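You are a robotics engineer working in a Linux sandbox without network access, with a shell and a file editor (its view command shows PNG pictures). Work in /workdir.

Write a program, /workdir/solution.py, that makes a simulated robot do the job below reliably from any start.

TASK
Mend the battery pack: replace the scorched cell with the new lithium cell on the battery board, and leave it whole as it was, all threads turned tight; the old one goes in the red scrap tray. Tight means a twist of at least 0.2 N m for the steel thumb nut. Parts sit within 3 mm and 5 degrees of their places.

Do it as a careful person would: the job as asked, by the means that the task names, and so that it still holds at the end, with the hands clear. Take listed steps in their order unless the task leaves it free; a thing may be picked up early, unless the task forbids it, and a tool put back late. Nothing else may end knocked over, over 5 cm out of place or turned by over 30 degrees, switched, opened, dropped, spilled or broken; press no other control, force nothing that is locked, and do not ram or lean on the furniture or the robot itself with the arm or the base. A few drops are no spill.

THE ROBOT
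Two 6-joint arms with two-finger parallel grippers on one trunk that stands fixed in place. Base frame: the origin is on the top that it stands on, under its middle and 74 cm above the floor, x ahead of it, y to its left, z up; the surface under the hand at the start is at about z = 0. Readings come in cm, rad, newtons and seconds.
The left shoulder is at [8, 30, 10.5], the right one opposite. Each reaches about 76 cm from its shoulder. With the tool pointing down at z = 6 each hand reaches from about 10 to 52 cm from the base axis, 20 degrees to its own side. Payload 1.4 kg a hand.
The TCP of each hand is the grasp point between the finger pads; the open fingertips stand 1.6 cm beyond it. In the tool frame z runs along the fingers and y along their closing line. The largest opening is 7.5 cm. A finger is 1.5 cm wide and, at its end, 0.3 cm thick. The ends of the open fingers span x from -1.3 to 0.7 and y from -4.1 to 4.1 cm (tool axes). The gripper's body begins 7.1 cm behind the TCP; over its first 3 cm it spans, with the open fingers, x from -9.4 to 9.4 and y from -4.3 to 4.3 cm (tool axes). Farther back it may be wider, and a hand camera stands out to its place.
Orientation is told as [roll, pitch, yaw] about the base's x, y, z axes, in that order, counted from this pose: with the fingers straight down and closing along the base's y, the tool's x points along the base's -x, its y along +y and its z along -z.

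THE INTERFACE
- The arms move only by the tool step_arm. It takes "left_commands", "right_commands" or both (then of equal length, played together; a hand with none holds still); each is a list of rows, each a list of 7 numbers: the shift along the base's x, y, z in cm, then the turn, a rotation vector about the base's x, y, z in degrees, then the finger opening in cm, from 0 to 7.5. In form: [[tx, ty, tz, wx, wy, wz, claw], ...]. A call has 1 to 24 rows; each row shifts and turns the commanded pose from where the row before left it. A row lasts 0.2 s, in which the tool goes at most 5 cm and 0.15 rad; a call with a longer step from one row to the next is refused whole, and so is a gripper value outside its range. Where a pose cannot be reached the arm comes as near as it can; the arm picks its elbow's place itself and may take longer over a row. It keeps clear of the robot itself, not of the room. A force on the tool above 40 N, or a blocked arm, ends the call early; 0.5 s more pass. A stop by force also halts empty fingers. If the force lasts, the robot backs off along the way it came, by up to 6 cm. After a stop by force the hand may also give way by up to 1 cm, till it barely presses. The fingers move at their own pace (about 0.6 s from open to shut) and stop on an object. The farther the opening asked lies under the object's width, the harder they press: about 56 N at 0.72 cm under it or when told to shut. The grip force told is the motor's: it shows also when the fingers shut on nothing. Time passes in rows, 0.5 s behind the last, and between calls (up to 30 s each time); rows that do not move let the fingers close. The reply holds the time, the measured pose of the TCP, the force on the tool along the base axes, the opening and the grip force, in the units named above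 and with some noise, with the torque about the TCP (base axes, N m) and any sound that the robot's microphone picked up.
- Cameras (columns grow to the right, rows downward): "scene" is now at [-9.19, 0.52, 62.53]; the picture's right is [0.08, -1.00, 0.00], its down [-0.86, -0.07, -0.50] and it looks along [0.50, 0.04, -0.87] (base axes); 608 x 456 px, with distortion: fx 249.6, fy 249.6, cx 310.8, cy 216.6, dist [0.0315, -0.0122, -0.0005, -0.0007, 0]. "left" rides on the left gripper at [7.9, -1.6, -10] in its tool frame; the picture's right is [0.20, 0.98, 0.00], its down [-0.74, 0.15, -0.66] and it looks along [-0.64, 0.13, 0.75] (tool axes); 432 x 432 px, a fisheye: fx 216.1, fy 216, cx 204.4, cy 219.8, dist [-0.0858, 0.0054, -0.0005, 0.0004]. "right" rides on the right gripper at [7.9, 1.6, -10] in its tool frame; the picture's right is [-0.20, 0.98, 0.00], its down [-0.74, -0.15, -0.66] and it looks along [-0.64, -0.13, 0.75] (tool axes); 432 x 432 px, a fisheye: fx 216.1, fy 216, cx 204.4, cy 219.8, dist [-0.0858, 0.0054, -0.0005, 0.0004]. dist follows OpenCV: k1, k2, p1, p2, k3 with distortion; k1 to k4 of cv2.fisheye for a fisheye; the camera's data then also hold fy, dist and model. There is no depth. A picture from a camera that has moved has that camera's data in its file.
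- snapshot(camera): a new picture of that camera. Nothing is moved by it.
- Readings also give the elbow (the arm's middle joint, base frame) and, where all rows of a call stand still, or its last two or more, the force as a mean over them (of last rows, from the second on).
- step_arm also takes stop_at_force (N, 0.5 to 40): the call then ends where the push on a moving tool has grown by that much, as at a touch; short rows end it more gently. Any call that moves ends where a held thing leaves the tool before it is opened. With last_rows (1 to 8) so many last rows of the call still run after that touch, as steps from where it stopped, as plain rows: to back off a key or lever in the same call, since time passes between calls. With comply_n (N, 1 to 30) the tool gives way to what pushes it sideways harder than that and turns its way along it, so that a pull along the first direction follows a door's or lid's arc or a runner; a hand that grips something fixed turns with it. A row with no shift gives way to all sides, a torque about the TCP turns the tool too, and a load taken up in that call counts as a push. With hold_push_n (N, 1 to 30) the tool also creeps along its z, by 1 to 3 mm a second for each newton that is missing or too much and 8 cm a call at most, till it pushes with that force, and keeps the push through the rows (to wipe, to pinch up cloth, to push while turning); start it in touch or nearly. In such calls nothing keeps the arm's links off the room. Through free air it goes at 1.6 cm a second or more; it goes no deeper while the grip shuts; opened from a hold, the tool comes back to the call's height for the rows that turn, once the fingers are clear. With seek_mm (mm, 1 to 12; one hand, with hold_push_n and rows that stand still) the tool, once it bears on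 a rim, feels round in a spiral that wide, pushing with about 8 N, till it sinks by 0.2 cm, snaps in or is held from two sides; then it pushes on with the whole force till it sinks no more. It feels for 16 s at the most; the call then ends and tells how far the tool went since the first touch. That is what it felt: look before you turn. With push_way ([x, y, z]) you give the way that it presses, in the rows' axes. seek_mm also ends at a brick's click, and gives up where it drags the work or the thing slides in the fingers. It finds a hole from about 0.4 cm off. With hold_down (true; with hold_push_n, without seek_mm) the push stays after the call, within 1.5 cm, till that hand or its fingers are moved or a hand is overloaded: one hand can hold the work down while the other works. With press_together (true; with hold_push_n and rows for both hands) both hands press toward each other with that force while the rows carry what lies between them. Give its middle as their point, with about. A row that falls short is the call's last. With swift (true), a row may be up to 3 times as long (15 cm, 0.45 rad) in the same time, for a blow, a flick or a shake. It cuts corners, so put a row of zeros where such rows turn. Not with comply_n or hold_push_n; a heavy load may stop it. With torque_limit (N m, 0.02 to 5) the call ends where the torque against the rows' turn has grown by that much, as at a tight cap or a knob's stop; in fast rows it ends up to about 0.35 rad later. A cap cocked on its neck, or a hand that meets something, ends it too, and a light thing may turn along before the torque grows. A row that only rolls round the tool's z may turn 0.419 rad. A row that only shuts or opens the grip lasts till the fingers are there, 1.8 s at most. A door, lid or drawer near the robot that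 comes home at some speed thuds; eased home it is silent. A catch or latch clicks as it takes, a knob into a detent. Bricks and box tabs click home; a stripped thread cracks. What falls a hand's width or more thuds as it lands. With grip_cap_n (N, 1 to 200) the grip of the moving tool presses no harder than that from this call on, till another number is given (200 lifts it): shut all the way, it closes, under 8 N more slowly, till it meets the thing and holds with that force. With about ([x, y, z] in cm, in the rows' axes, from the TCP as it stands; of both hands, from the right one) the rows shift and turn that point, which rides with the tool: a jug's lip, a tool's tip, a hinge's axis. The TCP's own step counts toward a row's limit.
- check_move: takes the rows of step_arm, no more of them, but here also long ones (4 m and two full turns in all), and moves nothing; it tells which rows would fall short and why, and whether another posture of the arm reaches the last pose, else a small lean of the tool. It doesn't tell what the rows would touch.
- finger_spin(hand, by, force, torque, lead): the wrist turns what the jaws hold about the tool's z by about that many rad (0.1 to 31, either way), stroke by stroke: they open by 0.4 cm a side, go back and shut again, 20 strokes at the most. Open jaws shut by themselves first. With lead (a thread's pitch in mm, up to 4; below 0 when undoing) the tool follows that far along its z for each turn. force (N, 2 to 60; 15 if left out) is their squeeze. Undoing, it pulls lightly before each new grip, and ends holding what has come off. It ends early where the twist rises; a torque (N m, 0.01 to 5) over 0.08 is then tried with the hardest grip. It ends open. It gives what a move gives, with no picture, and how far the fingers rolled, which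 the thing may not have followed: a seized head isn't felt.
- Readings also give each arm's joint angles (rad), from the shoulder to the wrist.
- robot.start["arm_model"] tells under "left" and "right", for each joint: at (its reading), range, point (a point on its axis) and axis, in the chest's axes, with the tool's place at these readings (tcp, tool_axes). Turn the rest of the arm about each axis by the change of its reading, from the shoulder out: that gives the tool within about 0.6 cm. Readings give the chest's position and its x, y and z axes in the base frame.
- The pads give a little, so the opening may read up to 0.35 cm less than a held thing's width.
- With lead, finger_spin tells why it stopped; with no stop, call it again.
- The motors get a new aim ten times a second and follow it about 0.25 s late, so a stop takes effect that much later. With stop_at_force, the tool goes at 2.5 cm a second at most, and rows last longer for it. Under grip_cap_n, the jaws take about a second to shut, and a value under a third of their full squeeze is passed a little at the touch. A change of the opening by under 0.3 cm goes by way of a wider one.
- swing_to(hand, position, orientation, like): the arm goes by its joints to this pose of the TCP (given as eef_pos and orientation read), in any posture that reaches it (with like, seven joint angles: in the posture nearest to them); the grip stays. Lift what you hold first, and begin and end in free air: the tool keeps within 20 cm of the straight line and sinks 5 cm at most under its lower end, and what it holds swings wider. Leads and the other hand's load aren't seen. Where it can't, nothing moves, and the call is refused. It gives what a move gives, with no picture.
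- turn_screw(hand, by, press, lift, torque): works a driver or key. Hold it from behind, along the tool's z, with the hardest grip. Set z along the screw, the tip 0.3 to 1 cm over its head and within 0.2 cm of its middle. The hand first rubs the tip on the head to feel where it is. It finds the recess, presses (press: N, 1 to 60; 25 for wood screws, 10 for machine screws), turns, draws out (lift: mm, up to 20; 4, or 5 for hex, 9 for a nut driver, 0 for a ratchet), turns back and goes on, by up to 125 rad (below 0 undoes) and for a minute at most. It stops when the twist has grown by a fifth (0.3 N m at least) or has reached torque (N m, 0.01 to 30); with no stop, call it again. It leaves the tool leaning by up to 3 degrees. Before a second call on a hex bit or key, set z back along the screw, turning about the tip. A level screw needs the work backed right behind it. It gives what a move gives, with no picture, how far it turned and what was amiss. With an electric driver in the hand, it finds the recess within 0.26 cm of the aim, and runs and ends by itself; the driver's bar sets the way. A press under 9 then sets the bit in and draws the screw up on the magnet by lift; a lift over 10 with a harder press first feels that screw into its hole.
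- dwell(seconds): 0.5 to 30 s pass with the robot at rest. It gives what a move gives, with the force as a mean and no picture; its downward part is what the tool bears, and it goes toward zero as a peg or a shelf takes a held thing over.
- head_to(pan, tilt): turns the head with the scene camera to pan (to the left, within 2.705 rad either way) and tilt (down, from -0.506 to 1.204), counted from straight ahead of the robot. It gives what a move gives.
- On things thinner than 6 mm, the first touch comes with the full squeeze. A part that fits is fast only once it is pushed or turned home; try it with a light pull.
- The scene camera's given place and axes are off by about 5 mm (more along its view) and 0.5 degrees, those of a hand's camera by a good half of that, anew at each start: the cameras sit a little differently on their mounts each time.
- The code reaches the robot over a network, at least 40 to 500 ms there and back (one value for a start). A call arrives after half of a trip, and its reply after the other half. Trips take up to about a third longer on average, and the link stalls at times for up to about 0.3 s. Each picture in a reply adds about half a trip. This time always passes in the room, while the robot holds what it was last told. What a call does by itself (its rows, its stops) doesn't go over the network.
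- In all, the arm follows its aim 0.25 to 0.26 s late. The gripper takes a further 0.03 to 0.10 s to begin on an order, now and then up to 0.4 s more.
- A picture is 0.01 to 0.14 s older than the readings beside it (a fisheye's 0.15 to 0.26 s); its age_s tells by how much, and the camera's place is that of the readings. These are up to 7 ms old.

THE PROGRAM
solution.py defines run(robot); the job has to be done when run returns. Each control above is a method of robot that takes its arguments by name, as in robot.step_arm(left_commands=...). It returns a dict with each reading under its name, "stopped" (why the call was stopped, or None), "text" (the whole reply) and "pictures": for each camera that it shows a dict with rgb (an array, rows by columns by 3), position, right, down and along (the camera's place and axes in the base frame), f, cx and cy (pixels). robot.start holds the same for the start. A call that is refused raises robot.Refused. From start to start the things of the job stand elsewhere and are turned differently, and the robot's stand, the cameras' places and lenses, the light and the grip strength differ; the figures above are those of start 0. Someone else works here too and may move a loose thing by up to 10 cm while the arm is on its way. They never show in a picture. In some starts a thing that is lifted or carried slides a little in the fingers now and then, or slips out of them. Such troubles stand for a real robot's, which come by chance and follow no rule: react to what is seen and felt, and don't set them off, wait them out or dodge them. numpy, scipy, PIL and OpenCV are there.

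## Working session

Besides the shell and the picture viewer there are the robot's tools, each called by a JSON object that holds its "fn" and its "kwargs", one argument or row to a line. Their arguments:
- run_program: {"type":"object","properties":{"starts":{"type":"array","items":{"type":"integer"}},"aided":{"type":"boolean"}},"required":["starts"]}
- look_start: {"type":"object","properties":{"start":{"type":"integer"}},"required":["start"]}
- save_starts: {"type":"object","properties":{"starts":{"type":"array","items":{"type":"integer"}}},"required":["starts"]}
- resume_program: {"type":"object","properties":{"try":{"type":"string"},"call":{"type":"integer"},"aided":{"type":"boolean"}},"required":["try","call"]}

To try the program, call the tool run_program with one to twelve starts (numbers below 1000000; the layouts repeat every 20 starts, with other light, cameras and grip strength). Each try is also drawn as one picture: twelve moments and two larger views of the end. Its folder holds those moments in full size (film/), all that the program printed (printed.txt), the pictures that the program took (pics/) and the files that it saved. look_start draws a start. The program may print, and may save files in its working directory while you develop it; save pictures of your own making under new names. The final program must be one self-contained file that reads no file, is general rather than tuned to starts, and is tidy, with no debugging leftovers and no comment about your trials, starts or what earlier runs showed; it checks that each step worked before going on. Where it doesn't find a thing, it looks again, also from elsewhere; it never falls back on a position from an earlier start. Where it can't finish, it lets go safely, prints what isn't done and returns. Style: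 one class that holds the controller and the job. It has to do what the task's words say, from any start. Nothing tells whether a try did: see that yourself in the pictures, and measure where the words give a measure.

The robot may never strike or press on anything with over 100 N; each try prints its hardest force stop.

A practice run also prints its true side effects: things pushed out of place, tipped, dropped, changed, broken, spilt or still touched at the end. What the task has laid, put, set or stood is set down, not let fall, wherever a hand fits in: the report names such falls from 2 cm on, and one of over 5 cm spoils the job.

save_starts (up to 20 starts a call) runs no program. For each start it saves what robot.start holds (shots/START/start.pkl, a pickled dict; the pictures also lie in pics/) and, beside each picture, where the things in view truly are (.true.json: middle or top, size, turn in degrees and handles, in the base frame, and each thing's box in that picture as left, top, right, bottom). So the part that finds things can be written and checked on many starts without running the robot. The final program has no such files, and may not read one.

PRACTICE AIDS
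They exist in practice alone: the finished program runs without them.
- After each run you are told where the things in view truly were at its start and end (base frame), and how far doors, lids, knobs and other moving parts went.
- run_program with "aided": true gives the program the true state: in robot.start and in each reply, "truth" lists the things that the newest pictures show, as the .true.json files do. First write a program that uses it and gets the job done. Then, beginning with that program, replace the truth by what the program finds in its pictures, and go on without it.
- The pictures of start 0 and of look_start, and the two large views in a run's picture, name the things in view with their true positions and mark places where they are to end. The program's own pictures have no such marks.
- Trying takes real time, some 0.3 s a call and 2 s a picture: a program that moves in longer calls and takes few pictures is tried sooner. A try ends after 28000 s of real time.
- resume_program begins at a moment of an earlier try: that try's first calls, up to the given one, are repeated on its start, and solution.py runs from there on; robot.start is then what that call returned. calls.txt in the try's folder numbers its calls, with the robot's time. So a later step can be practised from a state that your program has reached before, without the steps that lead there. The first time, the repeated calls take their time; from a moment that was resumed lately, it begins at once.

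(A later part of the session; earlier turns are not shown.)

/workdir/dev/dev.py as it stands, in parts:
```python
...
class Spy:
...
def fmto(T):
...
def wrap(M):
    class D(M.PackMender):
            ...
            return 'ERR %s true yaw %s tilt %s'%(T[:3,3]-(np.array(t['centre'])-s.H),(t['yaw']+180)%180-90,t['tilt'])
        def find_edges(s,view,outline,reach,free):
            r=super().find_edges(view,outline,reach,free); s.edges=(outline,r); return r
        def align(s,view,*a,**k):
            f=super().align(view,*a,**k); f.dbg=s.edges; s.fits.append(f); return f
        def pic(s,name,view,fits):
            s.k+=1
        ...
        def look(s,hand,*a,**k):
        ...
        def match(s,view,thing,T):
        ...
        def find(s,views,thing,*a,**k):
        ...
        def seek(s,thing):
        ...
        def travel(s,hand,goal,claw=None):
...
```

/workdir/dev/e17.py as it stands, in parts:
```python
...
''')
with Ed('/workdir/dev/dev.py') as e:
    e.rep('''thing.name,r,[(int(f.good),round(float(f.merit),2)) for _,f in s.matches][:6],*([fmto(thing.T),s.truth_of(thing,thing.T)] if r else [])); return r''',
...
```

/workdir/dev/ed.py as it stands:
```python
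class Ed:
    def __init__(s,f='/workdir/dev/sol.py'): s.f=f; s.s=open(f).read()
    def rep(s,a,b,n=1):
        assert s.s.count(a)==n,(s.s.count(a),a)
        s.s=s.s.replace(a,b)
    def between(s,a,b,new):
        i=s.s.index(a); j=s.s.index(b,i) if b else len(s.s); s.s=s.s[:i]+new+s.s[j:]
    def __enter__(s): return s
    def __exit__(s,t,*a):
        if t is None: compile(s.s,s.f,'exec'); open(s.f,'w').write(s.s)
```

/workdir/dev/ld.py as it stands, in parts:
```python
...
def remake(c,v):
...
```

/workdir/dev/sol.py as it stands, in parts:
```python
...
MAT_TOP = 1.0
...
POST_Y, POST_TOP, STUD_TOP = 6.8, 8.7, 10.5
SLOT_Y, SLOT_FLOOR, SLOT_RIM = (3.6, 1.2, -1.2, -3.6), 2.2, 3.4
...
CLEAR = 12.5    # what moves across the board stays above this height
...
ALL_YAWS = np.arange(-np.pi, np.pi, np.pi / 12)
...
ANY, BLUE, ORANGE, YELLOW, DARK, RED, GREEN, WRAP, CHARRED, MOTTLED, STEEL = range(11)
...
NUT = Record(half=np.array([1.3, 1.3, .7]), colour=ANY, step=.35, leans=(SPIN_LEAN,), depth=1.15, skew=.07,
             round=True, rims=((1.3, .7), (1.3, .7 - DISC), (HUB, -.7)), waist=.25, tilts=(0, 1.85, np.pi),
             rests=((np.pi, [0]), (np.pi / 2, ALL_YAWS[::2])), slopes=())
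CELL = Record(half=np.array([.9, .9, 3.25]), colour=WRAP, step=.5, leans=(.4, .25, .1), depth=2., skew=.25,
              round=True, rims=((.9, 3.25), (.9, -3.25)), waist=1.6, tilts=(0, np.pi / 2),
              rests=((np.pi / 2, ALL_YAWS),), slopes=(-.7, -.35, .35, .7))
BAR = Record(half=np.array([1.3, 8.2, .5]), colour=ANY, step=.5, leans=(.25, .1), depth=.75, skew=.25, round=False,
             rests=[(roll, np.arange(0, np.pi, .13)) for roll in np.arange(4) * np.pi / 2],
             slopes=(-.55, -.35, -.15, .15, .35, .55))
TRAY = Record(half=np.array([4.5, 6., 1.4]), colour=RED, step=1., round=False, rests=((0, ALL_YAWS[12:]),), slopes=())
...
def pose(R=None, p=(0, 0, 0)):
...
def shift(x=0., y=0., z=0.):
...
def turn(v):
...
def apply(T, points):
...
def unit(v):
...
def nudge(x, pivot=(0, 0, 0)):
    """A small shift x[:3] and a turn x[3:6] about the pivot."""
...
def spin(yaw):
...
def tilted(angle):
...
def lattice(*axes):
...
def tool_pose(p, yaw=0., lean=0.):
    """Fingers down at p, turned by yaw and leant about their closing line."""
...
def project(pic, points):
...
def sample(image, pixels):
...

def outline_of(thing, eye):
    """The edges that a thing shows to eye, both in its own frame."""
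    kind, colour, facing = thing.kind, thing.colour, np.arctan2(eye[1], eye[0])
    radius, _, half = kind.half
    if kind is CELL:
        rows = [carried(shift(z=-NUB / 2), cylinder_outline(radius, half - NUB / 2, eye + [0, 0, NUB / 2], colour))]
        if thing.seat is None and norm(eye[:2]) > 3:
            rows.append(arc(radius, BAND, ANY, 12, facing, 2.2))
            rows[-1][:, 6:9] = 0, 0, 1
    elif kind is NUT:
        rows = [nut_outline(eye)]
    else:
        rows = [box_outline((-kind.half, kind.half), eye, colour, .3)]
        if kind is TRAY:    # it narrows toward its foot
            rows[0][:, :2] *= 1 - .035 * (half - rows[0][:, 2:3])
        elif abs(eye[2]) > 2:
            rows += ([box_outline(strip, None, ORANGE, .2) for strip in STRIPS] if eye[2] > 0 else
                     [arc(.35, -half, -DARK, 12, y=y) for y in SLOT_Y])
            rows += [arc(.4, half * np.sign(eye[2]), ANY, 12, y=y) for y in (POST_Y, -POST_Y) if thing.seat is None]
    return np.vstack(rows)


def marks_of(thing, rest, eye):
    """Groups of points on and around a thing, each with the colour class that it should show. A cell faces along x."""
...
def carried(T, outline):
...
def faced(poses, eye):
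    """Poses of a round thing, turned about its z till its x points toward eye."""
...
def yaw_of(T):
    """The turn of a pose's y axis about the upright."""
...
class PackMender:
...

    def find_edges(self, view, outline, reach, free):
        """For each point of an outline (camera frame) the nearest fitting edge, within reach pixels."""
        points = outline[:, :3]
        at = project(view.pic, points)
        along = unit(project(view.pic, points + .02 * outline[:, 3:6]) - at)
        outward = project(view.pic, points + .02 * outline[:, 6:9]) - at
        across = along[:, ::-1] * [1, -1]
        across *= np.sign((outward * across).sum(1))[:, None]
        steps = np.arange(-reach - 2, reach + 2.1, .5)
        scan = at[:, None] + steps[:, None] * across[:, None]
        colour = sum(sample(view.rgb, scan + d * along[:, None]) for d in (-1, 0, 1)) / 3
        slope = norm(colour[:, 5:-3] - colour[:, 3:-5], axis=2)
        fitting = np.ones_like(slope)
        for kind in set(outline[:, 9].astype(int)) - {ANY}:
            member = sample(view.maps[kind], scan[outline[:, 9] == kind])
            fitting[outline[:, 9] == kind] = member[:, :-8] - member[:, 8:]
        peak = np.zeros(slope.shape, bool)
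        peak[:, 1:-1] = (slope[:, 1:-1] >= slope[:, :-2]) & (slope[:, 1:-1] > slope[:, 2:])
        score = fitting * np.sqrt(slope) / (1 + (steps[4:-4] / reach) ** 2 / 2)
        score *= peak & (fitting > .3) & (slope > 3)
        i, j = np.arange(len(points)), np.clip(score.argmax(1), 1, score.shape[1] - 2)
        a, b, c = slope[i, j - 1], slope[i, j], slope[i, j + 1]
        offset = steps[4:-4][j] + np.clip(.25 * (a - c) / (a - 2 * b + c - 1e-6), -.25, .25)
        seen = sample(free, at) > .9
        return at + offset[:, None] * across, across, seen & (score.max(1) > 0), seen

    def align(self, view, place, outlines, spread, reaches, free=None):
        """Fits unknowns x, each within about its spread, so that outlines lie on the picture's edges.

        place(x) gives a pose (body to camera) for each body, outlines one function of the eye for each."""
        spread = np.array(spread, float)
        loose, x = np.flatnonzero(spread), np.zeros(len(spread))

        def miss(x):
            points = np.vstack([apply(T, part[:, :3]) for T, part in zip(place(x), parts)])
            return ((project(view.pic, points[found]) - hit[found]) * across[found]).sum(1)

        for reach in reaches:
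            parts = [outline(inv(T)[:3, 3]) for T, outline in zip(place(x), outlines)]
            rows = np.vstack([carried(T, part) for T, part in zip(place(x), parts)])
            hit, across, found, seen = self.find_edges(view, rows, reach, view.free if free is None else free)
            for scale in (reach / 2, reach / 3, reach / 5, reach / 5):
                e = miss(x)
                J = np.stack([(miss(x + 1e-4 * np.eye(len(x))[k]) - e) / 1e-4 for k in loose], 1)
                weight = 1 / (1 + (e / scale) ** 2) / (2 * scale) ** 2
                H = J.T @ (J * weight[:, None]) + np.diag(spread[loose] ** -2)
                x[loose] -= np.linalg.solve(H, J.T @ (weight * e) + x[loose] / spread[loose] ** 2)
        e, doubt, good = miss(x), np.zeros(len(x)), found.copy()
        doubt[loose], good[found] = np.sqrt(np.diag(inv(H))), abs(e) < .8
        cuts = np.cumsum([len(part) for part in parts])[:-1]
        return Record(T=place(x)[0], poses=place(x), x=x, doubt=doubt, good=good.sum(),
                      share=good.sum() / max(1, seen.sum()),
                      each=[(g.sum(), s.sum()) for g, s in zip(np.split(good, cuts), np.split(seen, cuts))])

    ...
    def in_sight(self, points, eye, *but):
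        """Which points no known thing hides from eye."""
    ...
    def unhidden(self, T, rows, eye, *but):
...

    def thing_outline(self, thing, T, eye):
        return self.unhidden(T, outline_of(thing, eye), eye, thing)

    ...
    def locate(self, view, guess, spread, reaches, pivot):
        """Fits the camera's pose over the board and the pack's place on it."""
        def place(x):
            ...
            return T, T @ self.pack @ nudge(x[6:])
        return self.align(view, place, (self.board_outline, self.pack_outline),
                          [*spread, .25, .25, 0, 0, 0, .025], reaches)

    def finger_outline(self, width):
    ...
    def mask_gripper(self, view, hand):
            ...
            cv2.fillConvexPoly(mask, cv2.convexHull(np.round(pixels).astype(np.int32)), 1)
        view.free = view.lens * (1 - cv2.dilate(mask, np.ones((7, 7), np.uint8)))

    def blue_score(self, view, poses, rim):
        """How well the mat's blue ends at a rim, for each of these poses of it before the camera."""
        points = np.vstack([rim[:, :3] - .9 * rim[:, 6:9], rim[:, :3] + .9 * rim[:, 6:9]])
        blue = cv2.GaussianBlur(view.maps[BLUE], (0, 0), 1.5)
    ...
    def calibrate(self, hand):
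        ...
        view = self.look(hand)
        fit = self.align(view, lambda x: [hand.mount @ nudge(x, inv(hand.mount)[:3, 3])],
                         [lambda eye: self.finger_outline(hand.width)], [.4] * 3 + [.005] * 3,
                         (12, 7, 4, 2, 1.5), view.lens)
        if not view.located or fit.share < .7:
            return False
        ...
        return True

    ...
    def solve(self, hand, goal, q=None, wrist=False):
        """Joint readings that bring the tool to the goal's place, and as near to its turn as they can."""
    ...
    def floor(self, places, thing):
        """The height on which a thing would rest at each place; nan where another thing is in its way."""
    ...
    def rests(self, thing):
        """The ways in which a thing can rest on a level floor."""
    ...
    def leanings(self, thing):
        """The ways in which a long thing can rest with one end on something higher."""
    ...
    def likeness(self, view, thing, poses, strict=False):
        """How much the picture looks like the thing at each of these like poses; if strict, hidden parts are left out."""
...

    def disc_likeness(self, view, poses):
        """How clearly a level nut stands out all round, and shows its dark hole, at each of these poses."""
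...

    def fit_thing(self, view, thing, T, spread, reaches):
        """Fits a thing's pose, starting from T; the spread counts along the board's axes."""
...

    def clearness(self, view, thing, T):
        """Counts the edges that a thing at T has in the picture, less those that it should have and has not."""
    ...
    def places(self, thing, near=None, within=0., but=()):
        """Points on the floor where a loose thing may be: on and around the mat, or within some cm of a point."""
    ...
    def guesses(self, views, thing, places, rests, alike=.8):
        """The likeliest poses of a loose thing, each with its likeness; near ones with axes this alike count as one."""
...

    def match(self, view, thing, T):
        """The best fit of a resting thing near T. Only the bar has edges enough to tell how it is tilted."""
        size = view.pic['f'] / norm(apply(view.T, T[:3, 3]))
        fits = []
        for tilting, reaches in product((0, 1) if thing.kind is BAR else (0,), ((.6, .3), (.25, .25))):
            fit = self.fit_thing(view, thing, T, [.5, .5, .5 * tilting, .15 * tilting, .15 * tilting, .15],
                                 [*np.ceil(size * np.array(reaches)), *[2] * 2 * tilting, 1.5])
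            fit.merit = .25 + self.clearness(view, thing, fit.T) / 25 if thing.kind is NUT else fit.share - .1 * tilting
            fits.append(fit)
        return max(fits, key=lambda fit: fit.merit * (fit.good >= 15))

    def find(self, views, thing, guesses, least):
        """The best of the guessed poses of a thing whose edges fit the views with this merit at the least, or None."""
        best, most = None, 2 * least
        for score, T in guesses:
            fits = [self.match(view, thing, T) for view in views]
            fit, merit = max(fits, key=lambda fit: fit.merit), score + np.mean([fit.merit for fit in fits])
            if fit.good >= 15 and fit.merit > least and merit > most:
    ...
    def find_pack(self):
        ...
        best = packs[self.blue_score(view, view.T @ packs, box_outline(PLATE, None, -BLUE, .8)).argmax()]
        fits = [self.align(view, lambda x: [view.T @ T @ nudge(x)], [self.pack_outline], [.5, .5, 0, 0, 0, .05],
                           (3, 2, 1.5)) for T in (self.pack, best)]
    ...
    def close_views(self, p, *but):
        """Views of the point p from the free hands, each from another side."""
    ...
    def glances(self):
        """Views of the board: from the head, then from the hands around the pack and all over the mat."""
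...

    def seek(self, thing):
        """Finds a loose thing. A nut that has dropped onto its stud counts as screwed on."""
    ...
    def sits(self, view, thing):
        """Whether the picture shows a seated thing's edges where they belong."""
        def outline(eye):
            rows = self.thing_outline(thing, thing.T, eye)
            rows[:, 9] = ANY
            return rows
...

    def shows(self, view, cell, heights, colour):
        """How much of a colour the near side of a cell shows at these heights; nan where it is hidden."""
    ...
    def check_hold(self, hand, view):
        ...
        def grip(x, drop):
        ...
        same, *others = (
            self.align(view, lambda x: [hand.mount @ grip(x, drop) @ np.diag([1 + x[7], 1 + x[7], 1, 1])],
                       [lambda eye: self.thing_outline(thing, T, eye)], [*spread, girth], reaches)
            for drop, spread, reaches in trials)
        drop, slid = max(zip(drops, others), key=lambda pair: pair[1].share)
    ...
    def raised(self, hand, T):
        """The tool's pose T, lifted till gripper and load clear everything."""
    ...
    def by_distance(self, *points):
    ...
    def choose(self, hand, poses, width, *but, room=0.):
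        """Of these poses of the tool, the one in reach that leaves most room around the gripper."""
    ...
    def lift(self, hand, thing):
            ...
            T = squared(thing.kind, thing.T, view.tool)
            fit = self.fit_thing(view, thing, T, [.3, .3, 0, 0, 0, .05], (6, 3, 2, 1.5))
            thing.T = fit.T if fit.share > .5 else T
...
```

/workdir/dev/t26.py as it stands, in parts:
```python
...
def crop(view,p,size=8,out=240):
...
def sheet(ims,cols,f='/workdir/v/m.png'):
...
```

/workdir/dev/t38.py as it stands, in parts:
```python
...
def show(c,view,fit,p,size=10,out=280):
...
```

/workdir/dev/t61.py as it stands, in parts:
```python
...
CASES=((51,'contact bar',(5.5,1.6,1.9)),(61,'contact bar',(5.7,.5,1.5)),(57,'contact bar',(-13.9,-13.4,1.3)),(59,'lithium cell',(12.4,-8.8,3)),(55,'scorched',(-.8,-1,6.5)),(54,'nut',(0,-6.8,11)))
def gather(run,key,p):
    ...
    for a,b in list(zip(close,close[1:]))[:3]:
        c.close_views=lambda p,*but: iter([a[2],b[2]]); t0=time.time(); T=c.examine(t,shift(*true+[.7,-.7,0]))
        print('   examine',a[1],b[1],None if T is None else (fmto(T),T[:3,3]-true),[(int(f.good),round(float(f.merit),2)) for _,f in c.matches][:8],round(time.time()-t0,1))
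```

```bash
cd /workdir/dev; cat > e18.py <<'E'
from ed import Ed
with Ed() as e:
    e.rep('''                (lattice([0], [-5, -4.6, -.2, .2, 4.6, 5], [side * z]), -side * DARK)]
''','''                (lattice([0], SLOT_Y, [side * z]), -DARK), (lattice([0], [-4.8, 0, 4.8], [side * z]), side * ORANGE)]
''')
    e.rep('''        if thing.kind is CELL and self.old is not None and self.old.seat is None and self.new.seat is None:
            floor[norm((places - (self.pack @ self.old.place)[:3, 3])[:, :2], axis=1) < .6] = SLOT_FLOOR
''','')
    e.rep("<= (MAT_TOP if thing.kind is TRAY else STUD_TOP)]","<= (MAT_TOP if thing.kind is TRAY else CLEAR)]")
    e.rep('''            some = some[np.argsort(-sum(self.likeness(view, thing, some) for view in views))[:150]]
            poses += list(some)
            scores += list(np.prod([self.likeness(view, thing, some, True) for view in views], 0) ** (1 / len(views)))
''','''            rough = sum(self.likeness(view, thing, some) for view in views)
            some = some[np.argsort(-rough)[:min(150, np.count_nonzero(rough))]]
            if len(some):
                poses += list(some)
                scores += list(np.prod([self.likeness(view, thing, some, True) for view in views], 0) ** (1 / len(views)))
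''')
    e.rep('''        if last is not None:
            yield last
''','''        if last is not None:
            yield last
        if thing.kind is CELL and self.old is not None and self.old.seat is None:
            yield self.pack @ thing.place
''')
    e.between('    def close_views(self','    def glances(','''    def close_views(self, points):
        """Views of some points from the free hands, each from another side; those that show most come first."""
        p, yaws = points.mean(0), ALL_YAWS
        for share, lean, hand in product((.85, .5), (.35, .1, .55), self.by_distance(p)):
            while hand.load is None:
                poses = [self.raised(hand, tool_pose(p + [0, 0, 7], yaw, lean)) for yaw in yaws]
                poses = [T for T in poses if self.in_sight(points, (T @ inv(hand.mount))[:3, 3]).mean() > share]
                tool = self.choose(hand, poses, 7.5)
                if tool is None:
                    break
                self.travel(hand, tool, claw=7.5)
                yield self.look(hand)
                yaws = yaws[np.cos(yaws - yaw_of(tool)) < .4]

''')
    e.rep("self.close_views(np.array([x, y, 3.]))","self.close_views(np.array([[x, y, 3.]]))")
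    e.rep('''        p = hint[:3, 3]
        views = list(islice(self.close_views(p), 1 if thing.kind is TRAY else 2))
''','''        p, middle = hint[:3, 3], apply(hint, np.linspace(-.8, .8, 7)[:, None] * thing.kind.half * (thing.kind.half > 3))
        views = list(islice(self.close_views(middle), 1 if thing.kind is TRAY else 2))
''')
    e.rep('''        T = self.find(views, thing, self.guesses(views, thing, self.places(thing, p, 2.5), self.rests(thing)), .55)
''','''        guesses = self.guesses(views, thing, self.places(thing, p, 2.5), self.rests(thing))
        T = self.find(views, thing, [(.4, hint), *guesses], .55)
''')
    e.rep('''        """Finds a loose thing. A nut that has dropped onto its stud counts as screwed on."""''','''        """Finds a loose thing. The thread may have caught a nut that has dropped onto its stud."""''')
    e.rep('''if abs(T[2, long]) < .1 for slope''','''if abs(T[2, long]) < .1 and (thing.kind.round or abs(T[2, 2]) > .9) for slope''')
E
python3 e18.py; sed -i 's/lambda p,\*but: iter/lambda p: iter/; s/c.examine(t,shift(\*true+\[.7,-.7,0\]))/c.examine(t,c.pack@t.place if n==55 else shift(*true+[.7,-.7,0]))/' t61.py; python3 t61.py
```

```text
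== 51 contact bar [5.5 1.6 1.9] -88.0 14
   166 left 41 hint ('[5.87 0.49 1.32] tilt [-10.9   0.3] FLIP yaw -178.3', np.float64(1.2)) 9.4
   162 right 33 hint None 8.8
   160 left 31 hint ('[ 5.68 -1.26  1.5 ] tilt [ 0. -0.] FLIP yaw -178.9', np.float64(2.9)) 8.8
   158 left 37 hint None 9.6
   156 right 26 hint ('[-11.27  22.93   1.5 ] tilt [ 0. -0.] FLIP yaw 179.8', np.float64(27.1)) 8.9
   154 right 23 hint ('[5.7  1.68 1.52] tilt [ 9.1 -3.6] yaw 4.9', np.float64(0.2)) 8.8
   152 right 24 hint ('[5.84 1.74 1.25] tilt [ 8.2 -0.1] yaw 1.6', np.float64(0.4)) 8.6
   150 right 29 hint None 8.6
   148 None 75 hint ('[0.   0.63 9.2 ] tilt [ 0. -0.] FLIP yaw -179.2', np.float64(5.6)) 10.4
   examine 154 152 None [(37, 0.24), (28, 0.19), (56, 0.36), (33, 0.21), (33, 0.21), (21, 0.13), (32, 0.2), (28, 0.19)] 10.8
   examine 152 156 None [] 7.7
== 61 contact bar [5.7 0.5 1.5] -91.0 180
   375 right 31 hint ('[5.63 0.57 1.5 ] tilt [0. 0.] FLIP yaw 178.5', np.float64(0.1)) 8.2
   373 right 39 hint None 9.7
   371 left 32 hint ('[5.74 0.6  1.5 ] tilt [-0. -0.] FLIP yaw 178.4', np.float64(0.1)) 8.7
   369 left 39 hint None 9.2
   367 left 28 hint ('[-0.7   2.96  9.2 ] tilt [-0. -0.] FLIP yaw 178.5', np.float64(6.9)) 8.3
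   365 left 25 hint ('[5.68 0.64 1.5 ] tilt [0. 0.] FLIP yaw 178.5', np.float64(0.1)) 8.1
   363 right 25 hint ('[5.69 0.51 1.5 ] tilt [0. 0.] FLIP yaw 178.6', np.float64(0.0)) 8.1
   361 right 30 hint None 8.7
   359 None 75 hint ('[5.75 0.57 1.5 ] tilt [-0.  0.] FLIP yaw 178.5', np.float64(0.1)) 9.6
   examine 365 363 ('[5.68 0.64 1.5 ] tilt [0. 0.] FLIP yaw 178.5', array([-0.02,  0.14, -0.  ])) [(104, 0.44), (107, 0.45), (135, 0.97), (135, 0.96), (89, 0.66), (92, 0.62), (115, 0.59), (99, 0.41)] 2.3
== 57 contact bar [-13.9 -13.4   1.3] 166.0 6
   114 right 21 hint None 8.0
   110 left 44 hint ('[-20.09  -7.41   1.3 ] tilt [-16.4 -54.9] FLIP yaw -118.6', np.float64(8.6)) 8.6
   100 None 70 hint ('[-11.64 -13.94   1.5 ] tilt [0. 0.] FLIP yaw -105.5', np.float64(2.3)) 8.8
== 59 lithium cell [12.4 -8.8  3. ] -83.0 112
   193 left 51 hint ('[ 14.3 -11.2   1.9] tilt [29.9 48.9] yaw 134.4', np.float64(3.1)) 0.6
   191 right 25 hint None 0.5
   187 left 40 hint ('[ 13.92 -10.38   1.9 ] tilt [34.3 45.9] yaw 114.5', np.float64(2.2)) 0.6
   184 right 20 hint ('[12.37 -8.62  1.9 ] tilt [57.3 -1.8] yaw 176.3', np.float64(0.2)) 0.5
   182 left 48 hint ('[ 15.02 -10.45   1.9 ] tilt [10.  56.4] yaw -101.0', np.float64(3.1)) 0.6
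   180 right 30 hint ('[-0.74  2.93  6.65] tilt [-0. -0.] yaw 0.5', np.float64(17.6)) 0.5
   176 right 26 hint None 0.5
   174 right 33 hint None 0.6
   172 None 78 hint None 0.5
   examine 184 191 ('[12.33 -8.72  2.96] tilt [53.8  0.6] FLIP yaw -179.4', array([-0.07,  0.08, -0.04])) [(57, 0.63), (44, 0.49), (53, 0.59), (51, 0.57), (48, 0.53), (20, 0.22), (30, 0.33), (41, 0.46)] 0.8
   examine 191 176 None [(44, 0.49), (41, 0.46), (45, 0.5), (35, 0.39), (41, 0.46), (23, 0.26)] 0.5
== 55 scorched [-0.7 -1.   5.5] -84.0 0
   303 right 25 hint None 0.5
   301 right 27 hint None 0.4
   296 None 69 hint None 0.4
   243 right 22 hint None 0.6
   241 right 24 hint None 0.5
   239 right 26 hint None 0.5
   185 right 30 hint None 0.5
   183 right 31 hint None 0.5
   181 right 33 hint None 0.5
   173 right 31 hint None 0.5
   169 left 33 hint ('[ 6.75 18.53  1.9 ] tilt [-57.3   0.6] yaw -83.4', np.float64(20.9)) 0.5
   167 left 22 hint ('[ 6.97 19.37  1.9 ] tilt [-57.3  -1.7] yaw 47.2', np.float64(21.8)) 0.5
   165 left 19 hint None 0.4
   163 right 17 hint None 0.5
   161 right 21 hint None 0.4
   examine 163 165 ('[-0.68 -0.9   5.45] tilt [0. 0.] yaw 7.7', array([ 0.02,  0.1 , -0.05])) [(46, 0.96), (34, 0.87)] 0.1
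   examine 165 161 ('[-0.6  -0.86  5.45] tilt [0. 0.] yaw 7.7', array([ 0.1 ,  0.14, -0.05])) [(34, 0.87), (61, 0.9)] 0.1
   examine 161 167 ('[-0.6  -0.86  5.45] tilt [0. 0.] yaw 7.7', array([ 0.1 ,  0.14, -0.05])) [(61, 0.9), (30, 0.79)] 0.1
== 54 nut [ 0.  -6.8 11. ] 26.0 0
   149 left 45 hint ('[ 0.11 -6.9  11.2 ] tilt [0. 0.] FLIP yaw -180.0', np.float64(0.1)) 1.2
   147 None 69 hint ('[-0.08 -6.7  11.2 ] tilt [-0.  0.] yaw 0.3', np.float64(0.1)) 1.3
   135 right 17 hint ('[-9.89 28.46  2.3 ] tilt [-57.2   3.2] FLIP yaw -174.4', np.float64(36.6)) 1.0
   132 left 26 hint ('[ 0.64 -7.93 10.4 ] tilt [0. 0.] yaw -0.0', np.float64(1.3)) 1.0
   127 right 17 hint ('[-0.34 -6.02 10.4 ] tilt [-0. -0.] yaw -0.1', np.float64(0.9)) 1.0
   126 right 11 hint ('[-0.12 -6.83 11.2 ] tilt [ 0. -0.] yaw 6.8', np.float64(0.1)) 0.8
   examine 126 135 ('[-0.12 -6.83 11.2 ] tilt [ 0. -0.] yaw -5.4', array([-0.12, -0.03,  0.2 ])) [(18, 0.2), (6, 0.1), (49, 1.44), (35, 0.72), (38, 1.18), (32, 0.57), (26, 0.54), (24, 0.36)] 0.3
   examine 135 127 ('[ 0.16 -7.03 11.2 ] tilt [-0. -0.] yaw 0.0', array([ 0.16, -0.23,  0.2 ])) [(6, 0.1), (16, 0.31), (35, 0.72), (61, 1.33), (32, 0.57), (45, 1.16), (11, 0.24), (35, 0.4)] 0.3
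   examine 127 132 ('[ 0.16 -7.03 11.2 ] tilt [-0. -0.] yaw 0.0', array([ 0.16, -0.23,  0.2 ])) [(16, 0.31), (15, 0.31), (61, 1.33), (34, 0.66), (48, 1.16), (24, 0.44)] 0.2
```

```bash
cd /workdir/dev; cat > t64.py <<'E'
from t61 import *
from t62h import parts
ims=[]
n,key,p=CASES[2]; p=np.array(p); c,t,out=gather('028_start%d'%n,key,p)
for k,v,eye,s in out:
    h,view=remake(c,v); t.T=None
    fs=[c.match(view,t,shift(*p)@spin(np.radians(76))@pose(turn([a,0,0]))) for a in (-.1,.1)]; f=max(fs,key=lambda f:f.merit)
    print(k,parts(c,view,t,f.T),f.good,round(f.merit,2),fmto(f.T)); ims.append(show(c,view,f,p,26,400))
    ims.append(cv2.resize(crop(Record(pic=dict(view.pic,rgb=(np.dstack([view.maps[DARK],view.maps[ORANGE],view.free])*255).astype(np.uint8)),T=view.T),p,26,400),(400,400)))
sheet(ims[::2]+ims[1::2],3)
E
cat > t62h.py <<'E'
from t61 import *
def parts(c,view,t,T):
    eye=inv(view.T)[:3,3]; P=faced(T,eye) if t.kind is CELL else T; out=[]
    for marks,col in marks_of(t,T,eye):
        pts=apply(P,marks); px=project(view.pic,apply(view.T,pts)); seen=sample(view.free,px)*c.in_sight(pts,eye,t)
        out.append('%.2f(%d/%d)'%((sample(view.maps[col],px)*seen).sum()/max(seen.sum(),1e-6),seen.sum(),len(marks)))
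    return out
E
python3 t64.py
```

```text
114 ['0.83(8/14)', '0.59(9/16)', '1.00(3/4)', '0.98(2/3)'] 115 0.77 [-13.85 -13.44   1.3 ] tilt [-5.6  1.3] yaw 76.5
110 ['0.58(13/14)', '0.48(13/16)', '0.82(3/4)', '0.01(2/3)'] 95 0.45 [-13.75 -12.99   1.3 ] tilt [-5.6  1.1] yaw 78.9
100 ['0.98(14/14)', '0.37(16/16)', '0.99(4/4)', '0.92(3/3)'] 154 0.68 [-13.84 -13.39   1.3 ] tilt [-5.6  1.4] yaw 76.0
```

View /workdir/v/m.png

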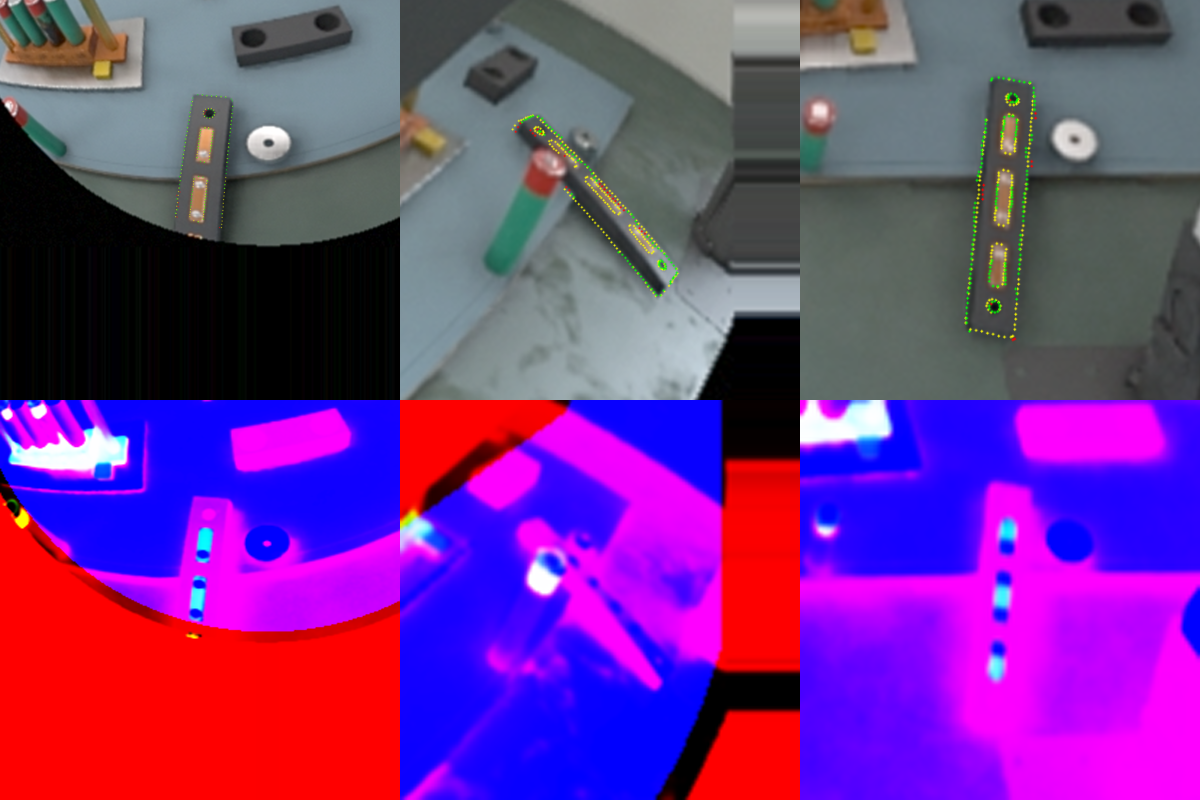

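```bash
cd /workdir/dev; cat > t65.py <<'E'
from t61 import *
TR={51:shift(5.48,1.63,1.9)@spin(.021)@tilted(.24),61:shift(5.7,.55,1.5)@spin(-.025)@tilted(np.pi),57:shift(-13.85,-13.42,1.3)@spin(np.radians(76.2))@pose(turn([-.1,0,0]))}
rng=np.random.default_rng(0)
def fit(c,view,t,T,stages):
    size=view.pic['f']/norm(apply(view.T,T[:3,3]))
    for col,spread,reaches in stages:
        t.colour=col; f=c.fit_thing(view,t,T,spread,[max(1.5,np.ceil(size*r)) for r in reaches]); T=f.T
    t.colour=ANY; return f
L=[.5,.5,0,0,0,.15]; F=[.5,.5,.5,.15,.15,.15]; F2=[1,1,1,.3,.3,.15]
S={'free':[(ANY,F,(.6,.3,.15,.15,0))],'lev-free':[(ANY,L,(.6,.3)),(ANY,F,(.4,.3,.15,0))],'dark-free':[(DARK,F,(.8,.5,.3)),(ANY,F,(.3,.15,0))],
 'darkF2':[(DARK,F2,(1,.8,.5,.3)),(ANY,F,(.3,.15,0))],'darkF2x2':[(DARK,F2,(1,.8,.5)),(DARK,F2,(.5,.3,.2)),(ANY,F,(.3,.15,0))],'anyF2x2':[(ANY,F2,(1,.8,.5)),(ANY,F2,(.5,.3,.2)),(ANY,F,(.3,.15,0))]}
for n,key,p in CASES[:3]:
    c,t,out=gather('028_start%d'%n,key,np.array(p)); TT=TR[n]
    for k,v,eye,s in out:
        if norm(eye-p)>32 and v['hand']: continue
        h,view=remake(c,v); t.T=None; ref=fit(c,view,t,TT,[(ANY,F,(.25,.15,0))])
        if ref.good<60: continue
        res={a:[] for a in S}
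        for i in range(10):
            dz=rng.uniform(-.6,.3); way=unit(TT[:3,3]-eye); T=shift(*TT[:3,3]+way/way[2]*dz+[*rng.uniform(-.35,.35,2),0])@spin(yaw_of(TT)+rng.uniform(-.06,.06))@tilted(np.pi*(n==61))
            for a,st in S.items():
                f=fit(c,view,t,T,st); res[a].append(norm(f.T[:3,3]-ref.T[:3,3])<.35 and f.share>ref.share-.08)
        print(n,k,v['hand'],ref.good,round(ref.share,2),fmto(ref.T),{a:int(np.sum(r)) for a,r in res.items()})
E
python3 t65.py
```

```text
51 160 left 164 0.73 [5.59 1.51 1.66] tilt [12.6  0.3] yaw 1.2 {'free': 4, 'lev-free': 4, 'dark-free': 6, 'darkF2': 4, 'darkF2x2': 5, 'anyF2x2': 4}
51 154 right 114 0.83 [5.47 1.69 1.94] tilt [14.6 -0. ] yaw 1.5 {'free': 1, 'lev-free': 1, 'dark-free': 4, 'darkF2': 8, 'darkF2x2': 8, 'anyF2x2': 10}
51 152 right 139 0.79 [5.44 1.6  1.93] tilt [12.9 -1.8] yaw 3.5 {'free': 3, 'lev-free': 3, 'dark-free': 5, 'darkF2': 7, 'darkF2x2': 6, 'anyF2x2': 7}
51 148 None 108 0.72 [5.42 1.68 1.98] tilt [12.3  2.1] yaw -1.1 {'free': 9, 'lev-free': 9, 'dark-free': 9, 'darkF2': 10, 'darkF2x2': 10, 'anyF2x2': 10}
61 375 right 135 0.92 [5.66 0.61 1.46] tilt [ 4.3 -0.1] FLIP yaw 178.6 {'free': 9, 'lev-free': 9, 'dark-free': 10, 'darkF2': 10, 'darkF2x2': 10, 'anyF2x2': 10}
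61 371 left 140 0.97 [5.8  0.46 1.38] tilt [ 1.9 -0.4] FLIP yaw 178.2 {'free': 5, 'lev-free': 8, 'dark-free': 8, 'darkF2': 4, 'darkF2x2': 4, 'anyF2x2': 8}
61 367 left 73 0.95 [5.67 0.62 1.47] tilt [ 1.4 -0.1] FLIP yaw 178.4 {'free': 5, 'lev-free': 7, 'dark-free': 9, 'darkF2': 8, 'darkF2x2': 9, 'anyF2x2': 10}
61 365 left 137 0.92 [5.62 0.69 1.6 ] tilt [2.5 0.1] FLIP yaw 178.6 {'free': 10, 'lev-free': 10, 'dark-free': 10, 'darkF2': 10, 'darkF2x2': 10, 'anyF2x2': 10}
61 363 right 135 0.89 [5.68 0.5  1.52] tilt [ 3.7 -0.2] FLIP yaw 178.6 {'free': 9, 'lev-free': 10, 'dark-free': 10, 'darkF2': 10, 'darkF2x2': 10, 'anyF2x2': 10}
61 359 None 116 0.84 [5.69 0.58 1.55] tilt [ 6.6 -2.4] FLIP yaw 177.1 {'free': 5, 'lev-free': 6, 'dark-free': 7, 'darkF2': 7, 'darkF2x2': 10, 'anyF2x2': 0}
57 114 right 108 0.73 [-13.97 -13.5    1.7 ] tilt [-4.6 -2. ] yaw 76.9 {'free': 0, 'lev-free': 4, 'dark-free': 6, 'darkF2': 4, 'darkF2x2': 4, 'anyF2x2': 0}
57 100 None 158 0.69 [-13.87 -13.37   1.34] tilt [-6.2 -0.8] yaw 76.3 {'free': 6, 'lev-free': 4, 'dark-free': 7, 'darkF2': 5, 'darkF2x2': 1, 'anyF2x2': 0}
```

```bash
cd /workdir/dev; cat > t66.py <<'E'
from t61 import *
from itertools import combinations
TR={51:shift(5.48,1.63,1.9)@spin(.021)@tilted(.24),61:shift(5.7,.55,1.5)@spin(-.025)@tilted(np.pi),57:shift(-13.85,-13.42,1.3)@spin(np.radians(76.2))@pose(turn([-.1,0,0]))}
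rng=np.random.default_rng(0)
def joint(c,views,t,T,spread,reaches):
    spread=np.array(spread,float); loose,x=np.flatnonzero(spread),np.zeros(6)
    P=lambda x:nudge(x,T[:3,3])@T
    def miss(x): return np.concatenate([((project(v.pic,apply(v.T@P(x),r[f,:3]))-h[f])*a[f]).sum(1)/s for v,r,(h,a,f,_),s in zip(views,parts,E,px)])
    for reach in reaches:
        parts=[c.thing_outline(t,P(x),inv(v.T@P(x))[:3,3]) for v in views]
        px=[max(1.5,np.ceil(reach*v.pic['f']/norm(apply(v.T,T[:3,3])))) for v in views]
        E=[c.find_edges(v,carried(v.T@P(x),r),s,v.free) for v,r,s in zip(views,parts,px)]
        for scale in (1/2,1/3,1/5,1/5):
            e=miss(x); J=np.stack([(miss(x+1e-4*np.eye(6)[k])-e)/1e-4 for k in loose],1)
            w=1/(1+(e/scale)**2)/(2*scale)**2; H=J.T@(J*w[:,None])+np.diag(spread[loose]**-2)
            x[loose]-=np.linalg.solve(H,J.T@(w*e)+x[loose]/spread[loose]**2)
    return P(x)
def fit(c,views,t,T,stages):
    for col,spread,reaches in stages:
        t.colour=col; T=joint(c,views,t,T,spread,reaches)
    t.colour=ANY; return T
L=[.5,.5,0,0,0,.15]; F=[.5,.5,.5,.15,.15,.15]; F2=[1,1,1,.3,.3,.15]
S={'free':[(ANY,F2,(.6,.6,.3,.15))],'dark-free':[(DARK,F2,(.8,.5,.3)),(ANY,F,(.3,.15))],'dark':[(DARK,F2,(1.2,1,.7,.4,.2))],'any':[(ANY,F2,(1.2,1,.7,.4,.2))]}
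for n,key,p in CASES[:3]:
    c,t,out=gather('028_start%d'%n,key,np.array(p)); TT=TR[n]; vs=[]
    for k,v,eye,s in out:
        if norm(eye-p)>32 and v['hand']: continue
        h,view=remake(c,v); t.T=None
        if c.match(view,t,TT).good>60: vs.append((k,view,eye))
    for (k,a,eye),(l,b,_) in list(combinations(vs,2))[:6]:
        res={a:[] for a in S}
        for i in range(8):
            dz=rng.uniform(-.6,.3); way=unit(TT[:3,3]-eye); T=shift(*TT[:3,3]+way/way[2]*dz+[*rng.uniform(-.35,.35,2),0])@spin(yaw_of(TT)+rng.uniform(-.06,.06))@tilted(np.pi*(n==61))
            for name,st in S.items():
                R=fit(c,[a,b],t,T,st); g=gap(R,TT); res[name].append(norm(g[:3])<.35 and norm(g[3:])<.12)
        print(n,k,l,{a:int(np.sum(r)) for a,r in res.items()})
E
python3 t66.py
```

```text
51 160 154 {'free': 7, 'dark-free': 7, 'dark': 7, 'any': 7}
51 160 152 {'free': 8, 'dark-free': 6, 'dark': 8, 'any': 8}
51 160 148 {'free': 7, 'dark-free': 8, 'dark': 8, 'any': 8}
51 154 152 {'free': 7, 'dark-free': 8, 'dark': 7, 'any': 7}
51 154 148 {'free': 8, 'dark-free': 8, 'dark': 8, 'any': 8}
51 152 148 {'free': 8, 'dark-free': 8, 'dark': 8, 'any': 8}
61 375 371 {'free': 7, 'dark-free': 7, 'dark': 7, 'any': 7}
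61 375 367 {'free': 8, 'dark-free': 8, 'dark': 8, 'any': 8}
61 375 365 {'free': 8, 'dark-free': 8, 'dark': 8, 'any': 8}
61 375 363 {'free': 8, 'dark-free': 8, 'dark': 8, 'any': 8}
61 375 359 {'free': 0, 'dark-free': 0, 'dark': 0, 'any': 0}
61 371 367 {'free': 8, 'dark-free': 8, 'dark': 8, 'any': 8}
57 114 100 {'free': 0, 'dark-free': 0, 'dark': 8, 'any': 0}
```

```bash
cd /workdir/dev; cat > e19.py <<'E'
from ed import Ed
with Ed() as e:
    e.rep('def find_edges(self, view, outline, reach, free):','def find_edges(self, view, outline, reach):')
    e.rep('seen = sample(free, at) > .9','seen = sample(view.free, at) > .9')
    e.between('    def align(self','            for scale in (reach / 2','''    def align(self, views, outlines, place, spread, reaches):
        """Fits unknowns x, each within about its spread, so that each outline lies on the edges in its view.

        An outline is a function of the eye; place(x) gives for each the pose of its body before the camera."""
        spread = np.array(spread, float)
        loose, x = np.flatnonzero(spread), np.zeros(len(spread))

        def miss(x):
            pixels = [project(view.pic, apply(T, part[:, :3])) for view, T, part in zip(views, place(x), parts)]
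            return ((np.vstack(pixels) - hit) * across).sum(1)[found]

        for reach in reaches:
            parts = [outline(inv(T)[:3, 3]) for T, outline in zip(place(x), outlines)]
            edges = [self.find_edges(view, carried(T, part), reach) for view, T, part in zip(views, place(x), parts)]
            hit, across, found, seen = map(np.concatenate, zip(*edges))
''')
    e.rep('''self.align(view, place, (self.board_outline, self.pack_outline),
''','''self.align((view, view), (self.board_outline, self.pack_outline), place,
''')
    e.rep('''        fit = self.align(view, lambda x: [hand.mount @ nudge(x, inv(hand.mount)[:3, 3])],
                         [lambda eye: self.finger_outline(hand.width)], [.4] * 3 + [.005] * 3,
                         (12, 7, 4, 2, 1.5), view.lens)
''','''        view.free = view.lens
        fit = self.align([view], [lambda eye: self.finger_outline(hand.width)],
                         lambda x: [hand.mount @ nudge(x, inv(hand.mount)[:3, 3])], [.4] * 3 + [.005] * 3,
                         (12, 7, 4, 2, 1.5))
''')
    e.between('    def fit_thing(self','    def clearness(','''    def fit_thing(self, views, thing, T, spread, reaches, colour=None):
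        """Fits a thing's pose, starting from T; the spread counts along the board's axes."""
        def outline(eye):
            return self.thing_outline(thing, T, eye, colour)

        fit = self.align(views, [outline] * len(views), lambda x: [view.T @ nudge(x, T[:3, 3]) @ T for view in views],
                         spread, reaches)
        fit.T = inv(views[0].T) @ fit.T
        return fit

''')
    e.rep('''    def thing_outline(self, thing, T, eye):
        return self.unhidden(T, outline_of(thing, eye), eye, thing)''','''    def thing_outline(self, thing, T, eye, colour=None):
        return self.unhidden(T, outline_of(thing, eye, thing.colour if colour is None else colour), eye, thing)''')
    e.rep('def outline_of(thing, eye):','def outline_of(thing, eye, colour):')
    e.rep('kind, colour, facing = thing.kind, thing.colour, np.arctan2(eye[1], eye[0])','kind, facing = thing.kind, np.arctan2(eye[1], eye[0])')
    e.between('    def match(self, view','    def find(self','''    def match(self, view, thing, T):
        """The best fit of a resting thing near T."""
        size = view.pic['f'] / norm(apply(view.T, T[:3, 3]))
        fits = [self.fit_thing([view], thing, T, [.5, .5, 0, 0, 0, .15], [*np.ceil(size * np.array(reaches)), 1.5])
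                for reaches in ((.6, .3), (.25, .25))]
        for fit in fits:
            fit.merit = .25 + self.clearness(view, thing, fit.T) / 25 if thing.kind is NUT else fit.share
        return max(fits, key=lambda fit: fit.merit * (fit.good >= 15))

    def tilted_guesses(self, views, thing, T):
        """Guesses from a fit near T to several views at once, in which height and tilt are free."""
        colour, tilts = (DARK, (0, np.pi)) if thing.kind is BAR else (thing.colour, (0,))
        T = self.fit_thing(views, thing, T, [1, 1, 1, .3, .3, .15], (14, 11, 8, 5, 3, 2), colour).T
        poses = [T @ tilted(tilt) for tilt in tilts]
        return [(self.agreement(views, thing, T[None])[0] - .1, T) for T in poses]

''')
    e.rep("scores += list(np.prod([self.likeness(view, thing, some, True) for view in views], 0) ** (1 / len(views)))","scores += list(self.agreement(views, thing, some))")
    e.rep('''    def disc_likeness(self''','''    def agreement(self, views, thing, poses):
        return np.prod([self.likeness(view, thing, poses, True) for view in views], 0) ** (1 / len(views))

    def disc_likeness(self''')
    e.between('        guesses = self.guesses(views, thing, self.places(thing, p, 2.5)','    def seek(self','''        guesses = [(.4, hint), *self.guesses(views, thing, self.places(thing, p, 2.5), self.rests(thing))]
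        if thing.kind.slopes:
            places = self.places(thing, p, 4.)
            places = np.vstack([places, places[places[:, 2] > MAT_TOP] * [1, 1, 0] + [0, 0, MAT_TOP]])
            for _, T in guesses[:5] + self.guesses(views, thing, places, self.leanings(thing), .97)[:5]:
                guesses += [guess for guess in self.tilted_guesses(views, thing, T) if guess[0] > .15]
        return self.find(views, thing, guesses, .55)

''')
    e.between('''        def outline(eye):
            rows = self.thing_outline(thing, thing.T, eye)
            rows[:, 9] = ANY''','    def shows(self','''        return self.fit_thing([view], thing, thing.T, [.08] * 3 + [.01] * 3, (3, 2, 1.5), ANY).share > .55

''')
    e.rep("fits = [self.align(view, lambda x: [view.T @ T @ nudge(x)], [self.pack_outline], [.5, .5, 0, 0, 0, .05],","fits = [self.align([view], [self.pack_outline], lambda x: [view.T @ T @ nudge(x)], [.5, .5, 0, 0, 0, .05],")
    e.rep('''            self.align(view, lambda x: [hand.mount @ grip(x, drop) @ np.diag([1 + x[7], 1 + x[7], 1, 1])],
                       [lambda eye: self.thing_outline(thing, T, eye)], [*spread, girth], reaches)
''','''            self.align([view], [lambda eye: self.thing_outline(thing, T, eye)],
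                       lambda x: [hand.mount @ grip(x, drop) @ np.diag([1 + x[7], 1 + x[7], 1, 1])],
                       [*spread, girth], reaches)
''')
    e.rep("fit = self.fit_thing(view, thing, T, [.3, .3, 0, 0, 0, .05]","fit = self.fit_thing([view], thing, T, [.3, .3, 0, 0, 0, .05]")
with Ed('/workdir/dev/dev.py') as e:
    e.rep('''        def find_edges(s,view,outline,reach,free):
            r=super().find_edges(view,outline,reach,free); s.edges=(outline,r); return r
        def align(s,view,*a,**k):
            f=super().align(view,*a,**k); f.dbg=s.edges; s.fits.append(f); return f
''','''        def find_edges(s,view,outline,reach):
            r=super().find_edges(view,outline,reach); s.edges=s.edges[-3:]+[(view,outline,r)]; return r
        def align(s,views,*a,**k):
            s.edges=[]; f=super().align(views,*a,**k); E=[x for x in s.edges[-len(views):] if x[0] is views[0]]
            f.dbg=(np.vstack([x[1] for x in E]),[np.concatenate(z) for z in zip(*[x[2] for x in E])]); s.fits.append(f); return f
''')
E
python3 e19.py; python3 t61.py 51 61 59 55 | grep -v hint
```

```text
== 51 contact bar [5.5 1.6 1.9] -88.0 14
   examine 154 152 None [(38, 0.23), (67, 0.35), (74, 0.39), (71, 0.37), (31, 0.2), (30, 0.18), (32, 0.2), (32, 0.19)] 9.1
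   examine 152 156 None [(67, 0.35), (14, 0.39)] 7.2
== 61 contact bar [5.7 0.5 1.5] -91.0 180
   examine 365 363 ('[5.68 0.64 1.5 ] tilt [0. 0.] FLIP yaw 178.5', array([-0.02,  0.14, -0.  ])) [(104, 0.44), (107, 0.45), (135, 0.97), (135, 0.96), (89, 0.66), (92, 0.62), (115, 0.59), (70, 0.36)] 9.0
== 59 lithium cell [12.4 -8.8  3. ] -83.0 112
   examine 184 191 ('[12.32 -8.73  2.91] tilt [54.2  0.7] FLIP yaw -178.7', array([-0.08,  0.07, -0.09])) [(17, 0.22), (10, 0.14), (32, 0.46), (32, 0.44), (56, 0.62), (49, 0.55), (53, 0.59), (49, 0.55)] 1.0
   examine 191 176 None [(10, 0.14), (9, 0.13), (45, 0.5), (38, 0.42), (46, 0.51), (39, 0.43), (47, 0.52), (41, 0.46)] 0.7
== 55 scorched [-0.7 -1.   5.5] -84.0 0
   examine 163 165 ('[-0.68 -0.9   5.45] tilt [0. 0.] yaw 7.7', array([ 0.02,  0.1 , -0.05])) [(46, 0.96), (34, 0.87)] 0.5
   examine 165 161 ('[-0.6  -0.86  5.45] tilt [0. 0.] yaw 7.7', array([ 0.1 ,  0.14, -0.05])) [(34, 0.87), (61, 0.9)] 0.5
   examine 161 167 ('[-0.6  -0.86  5.45] tilt [0. 0.] yaw 7.7', array([ 0.1 ,  0.14, -0.05])) [(61, 0.9), (30, 0.79)] 0.7
```

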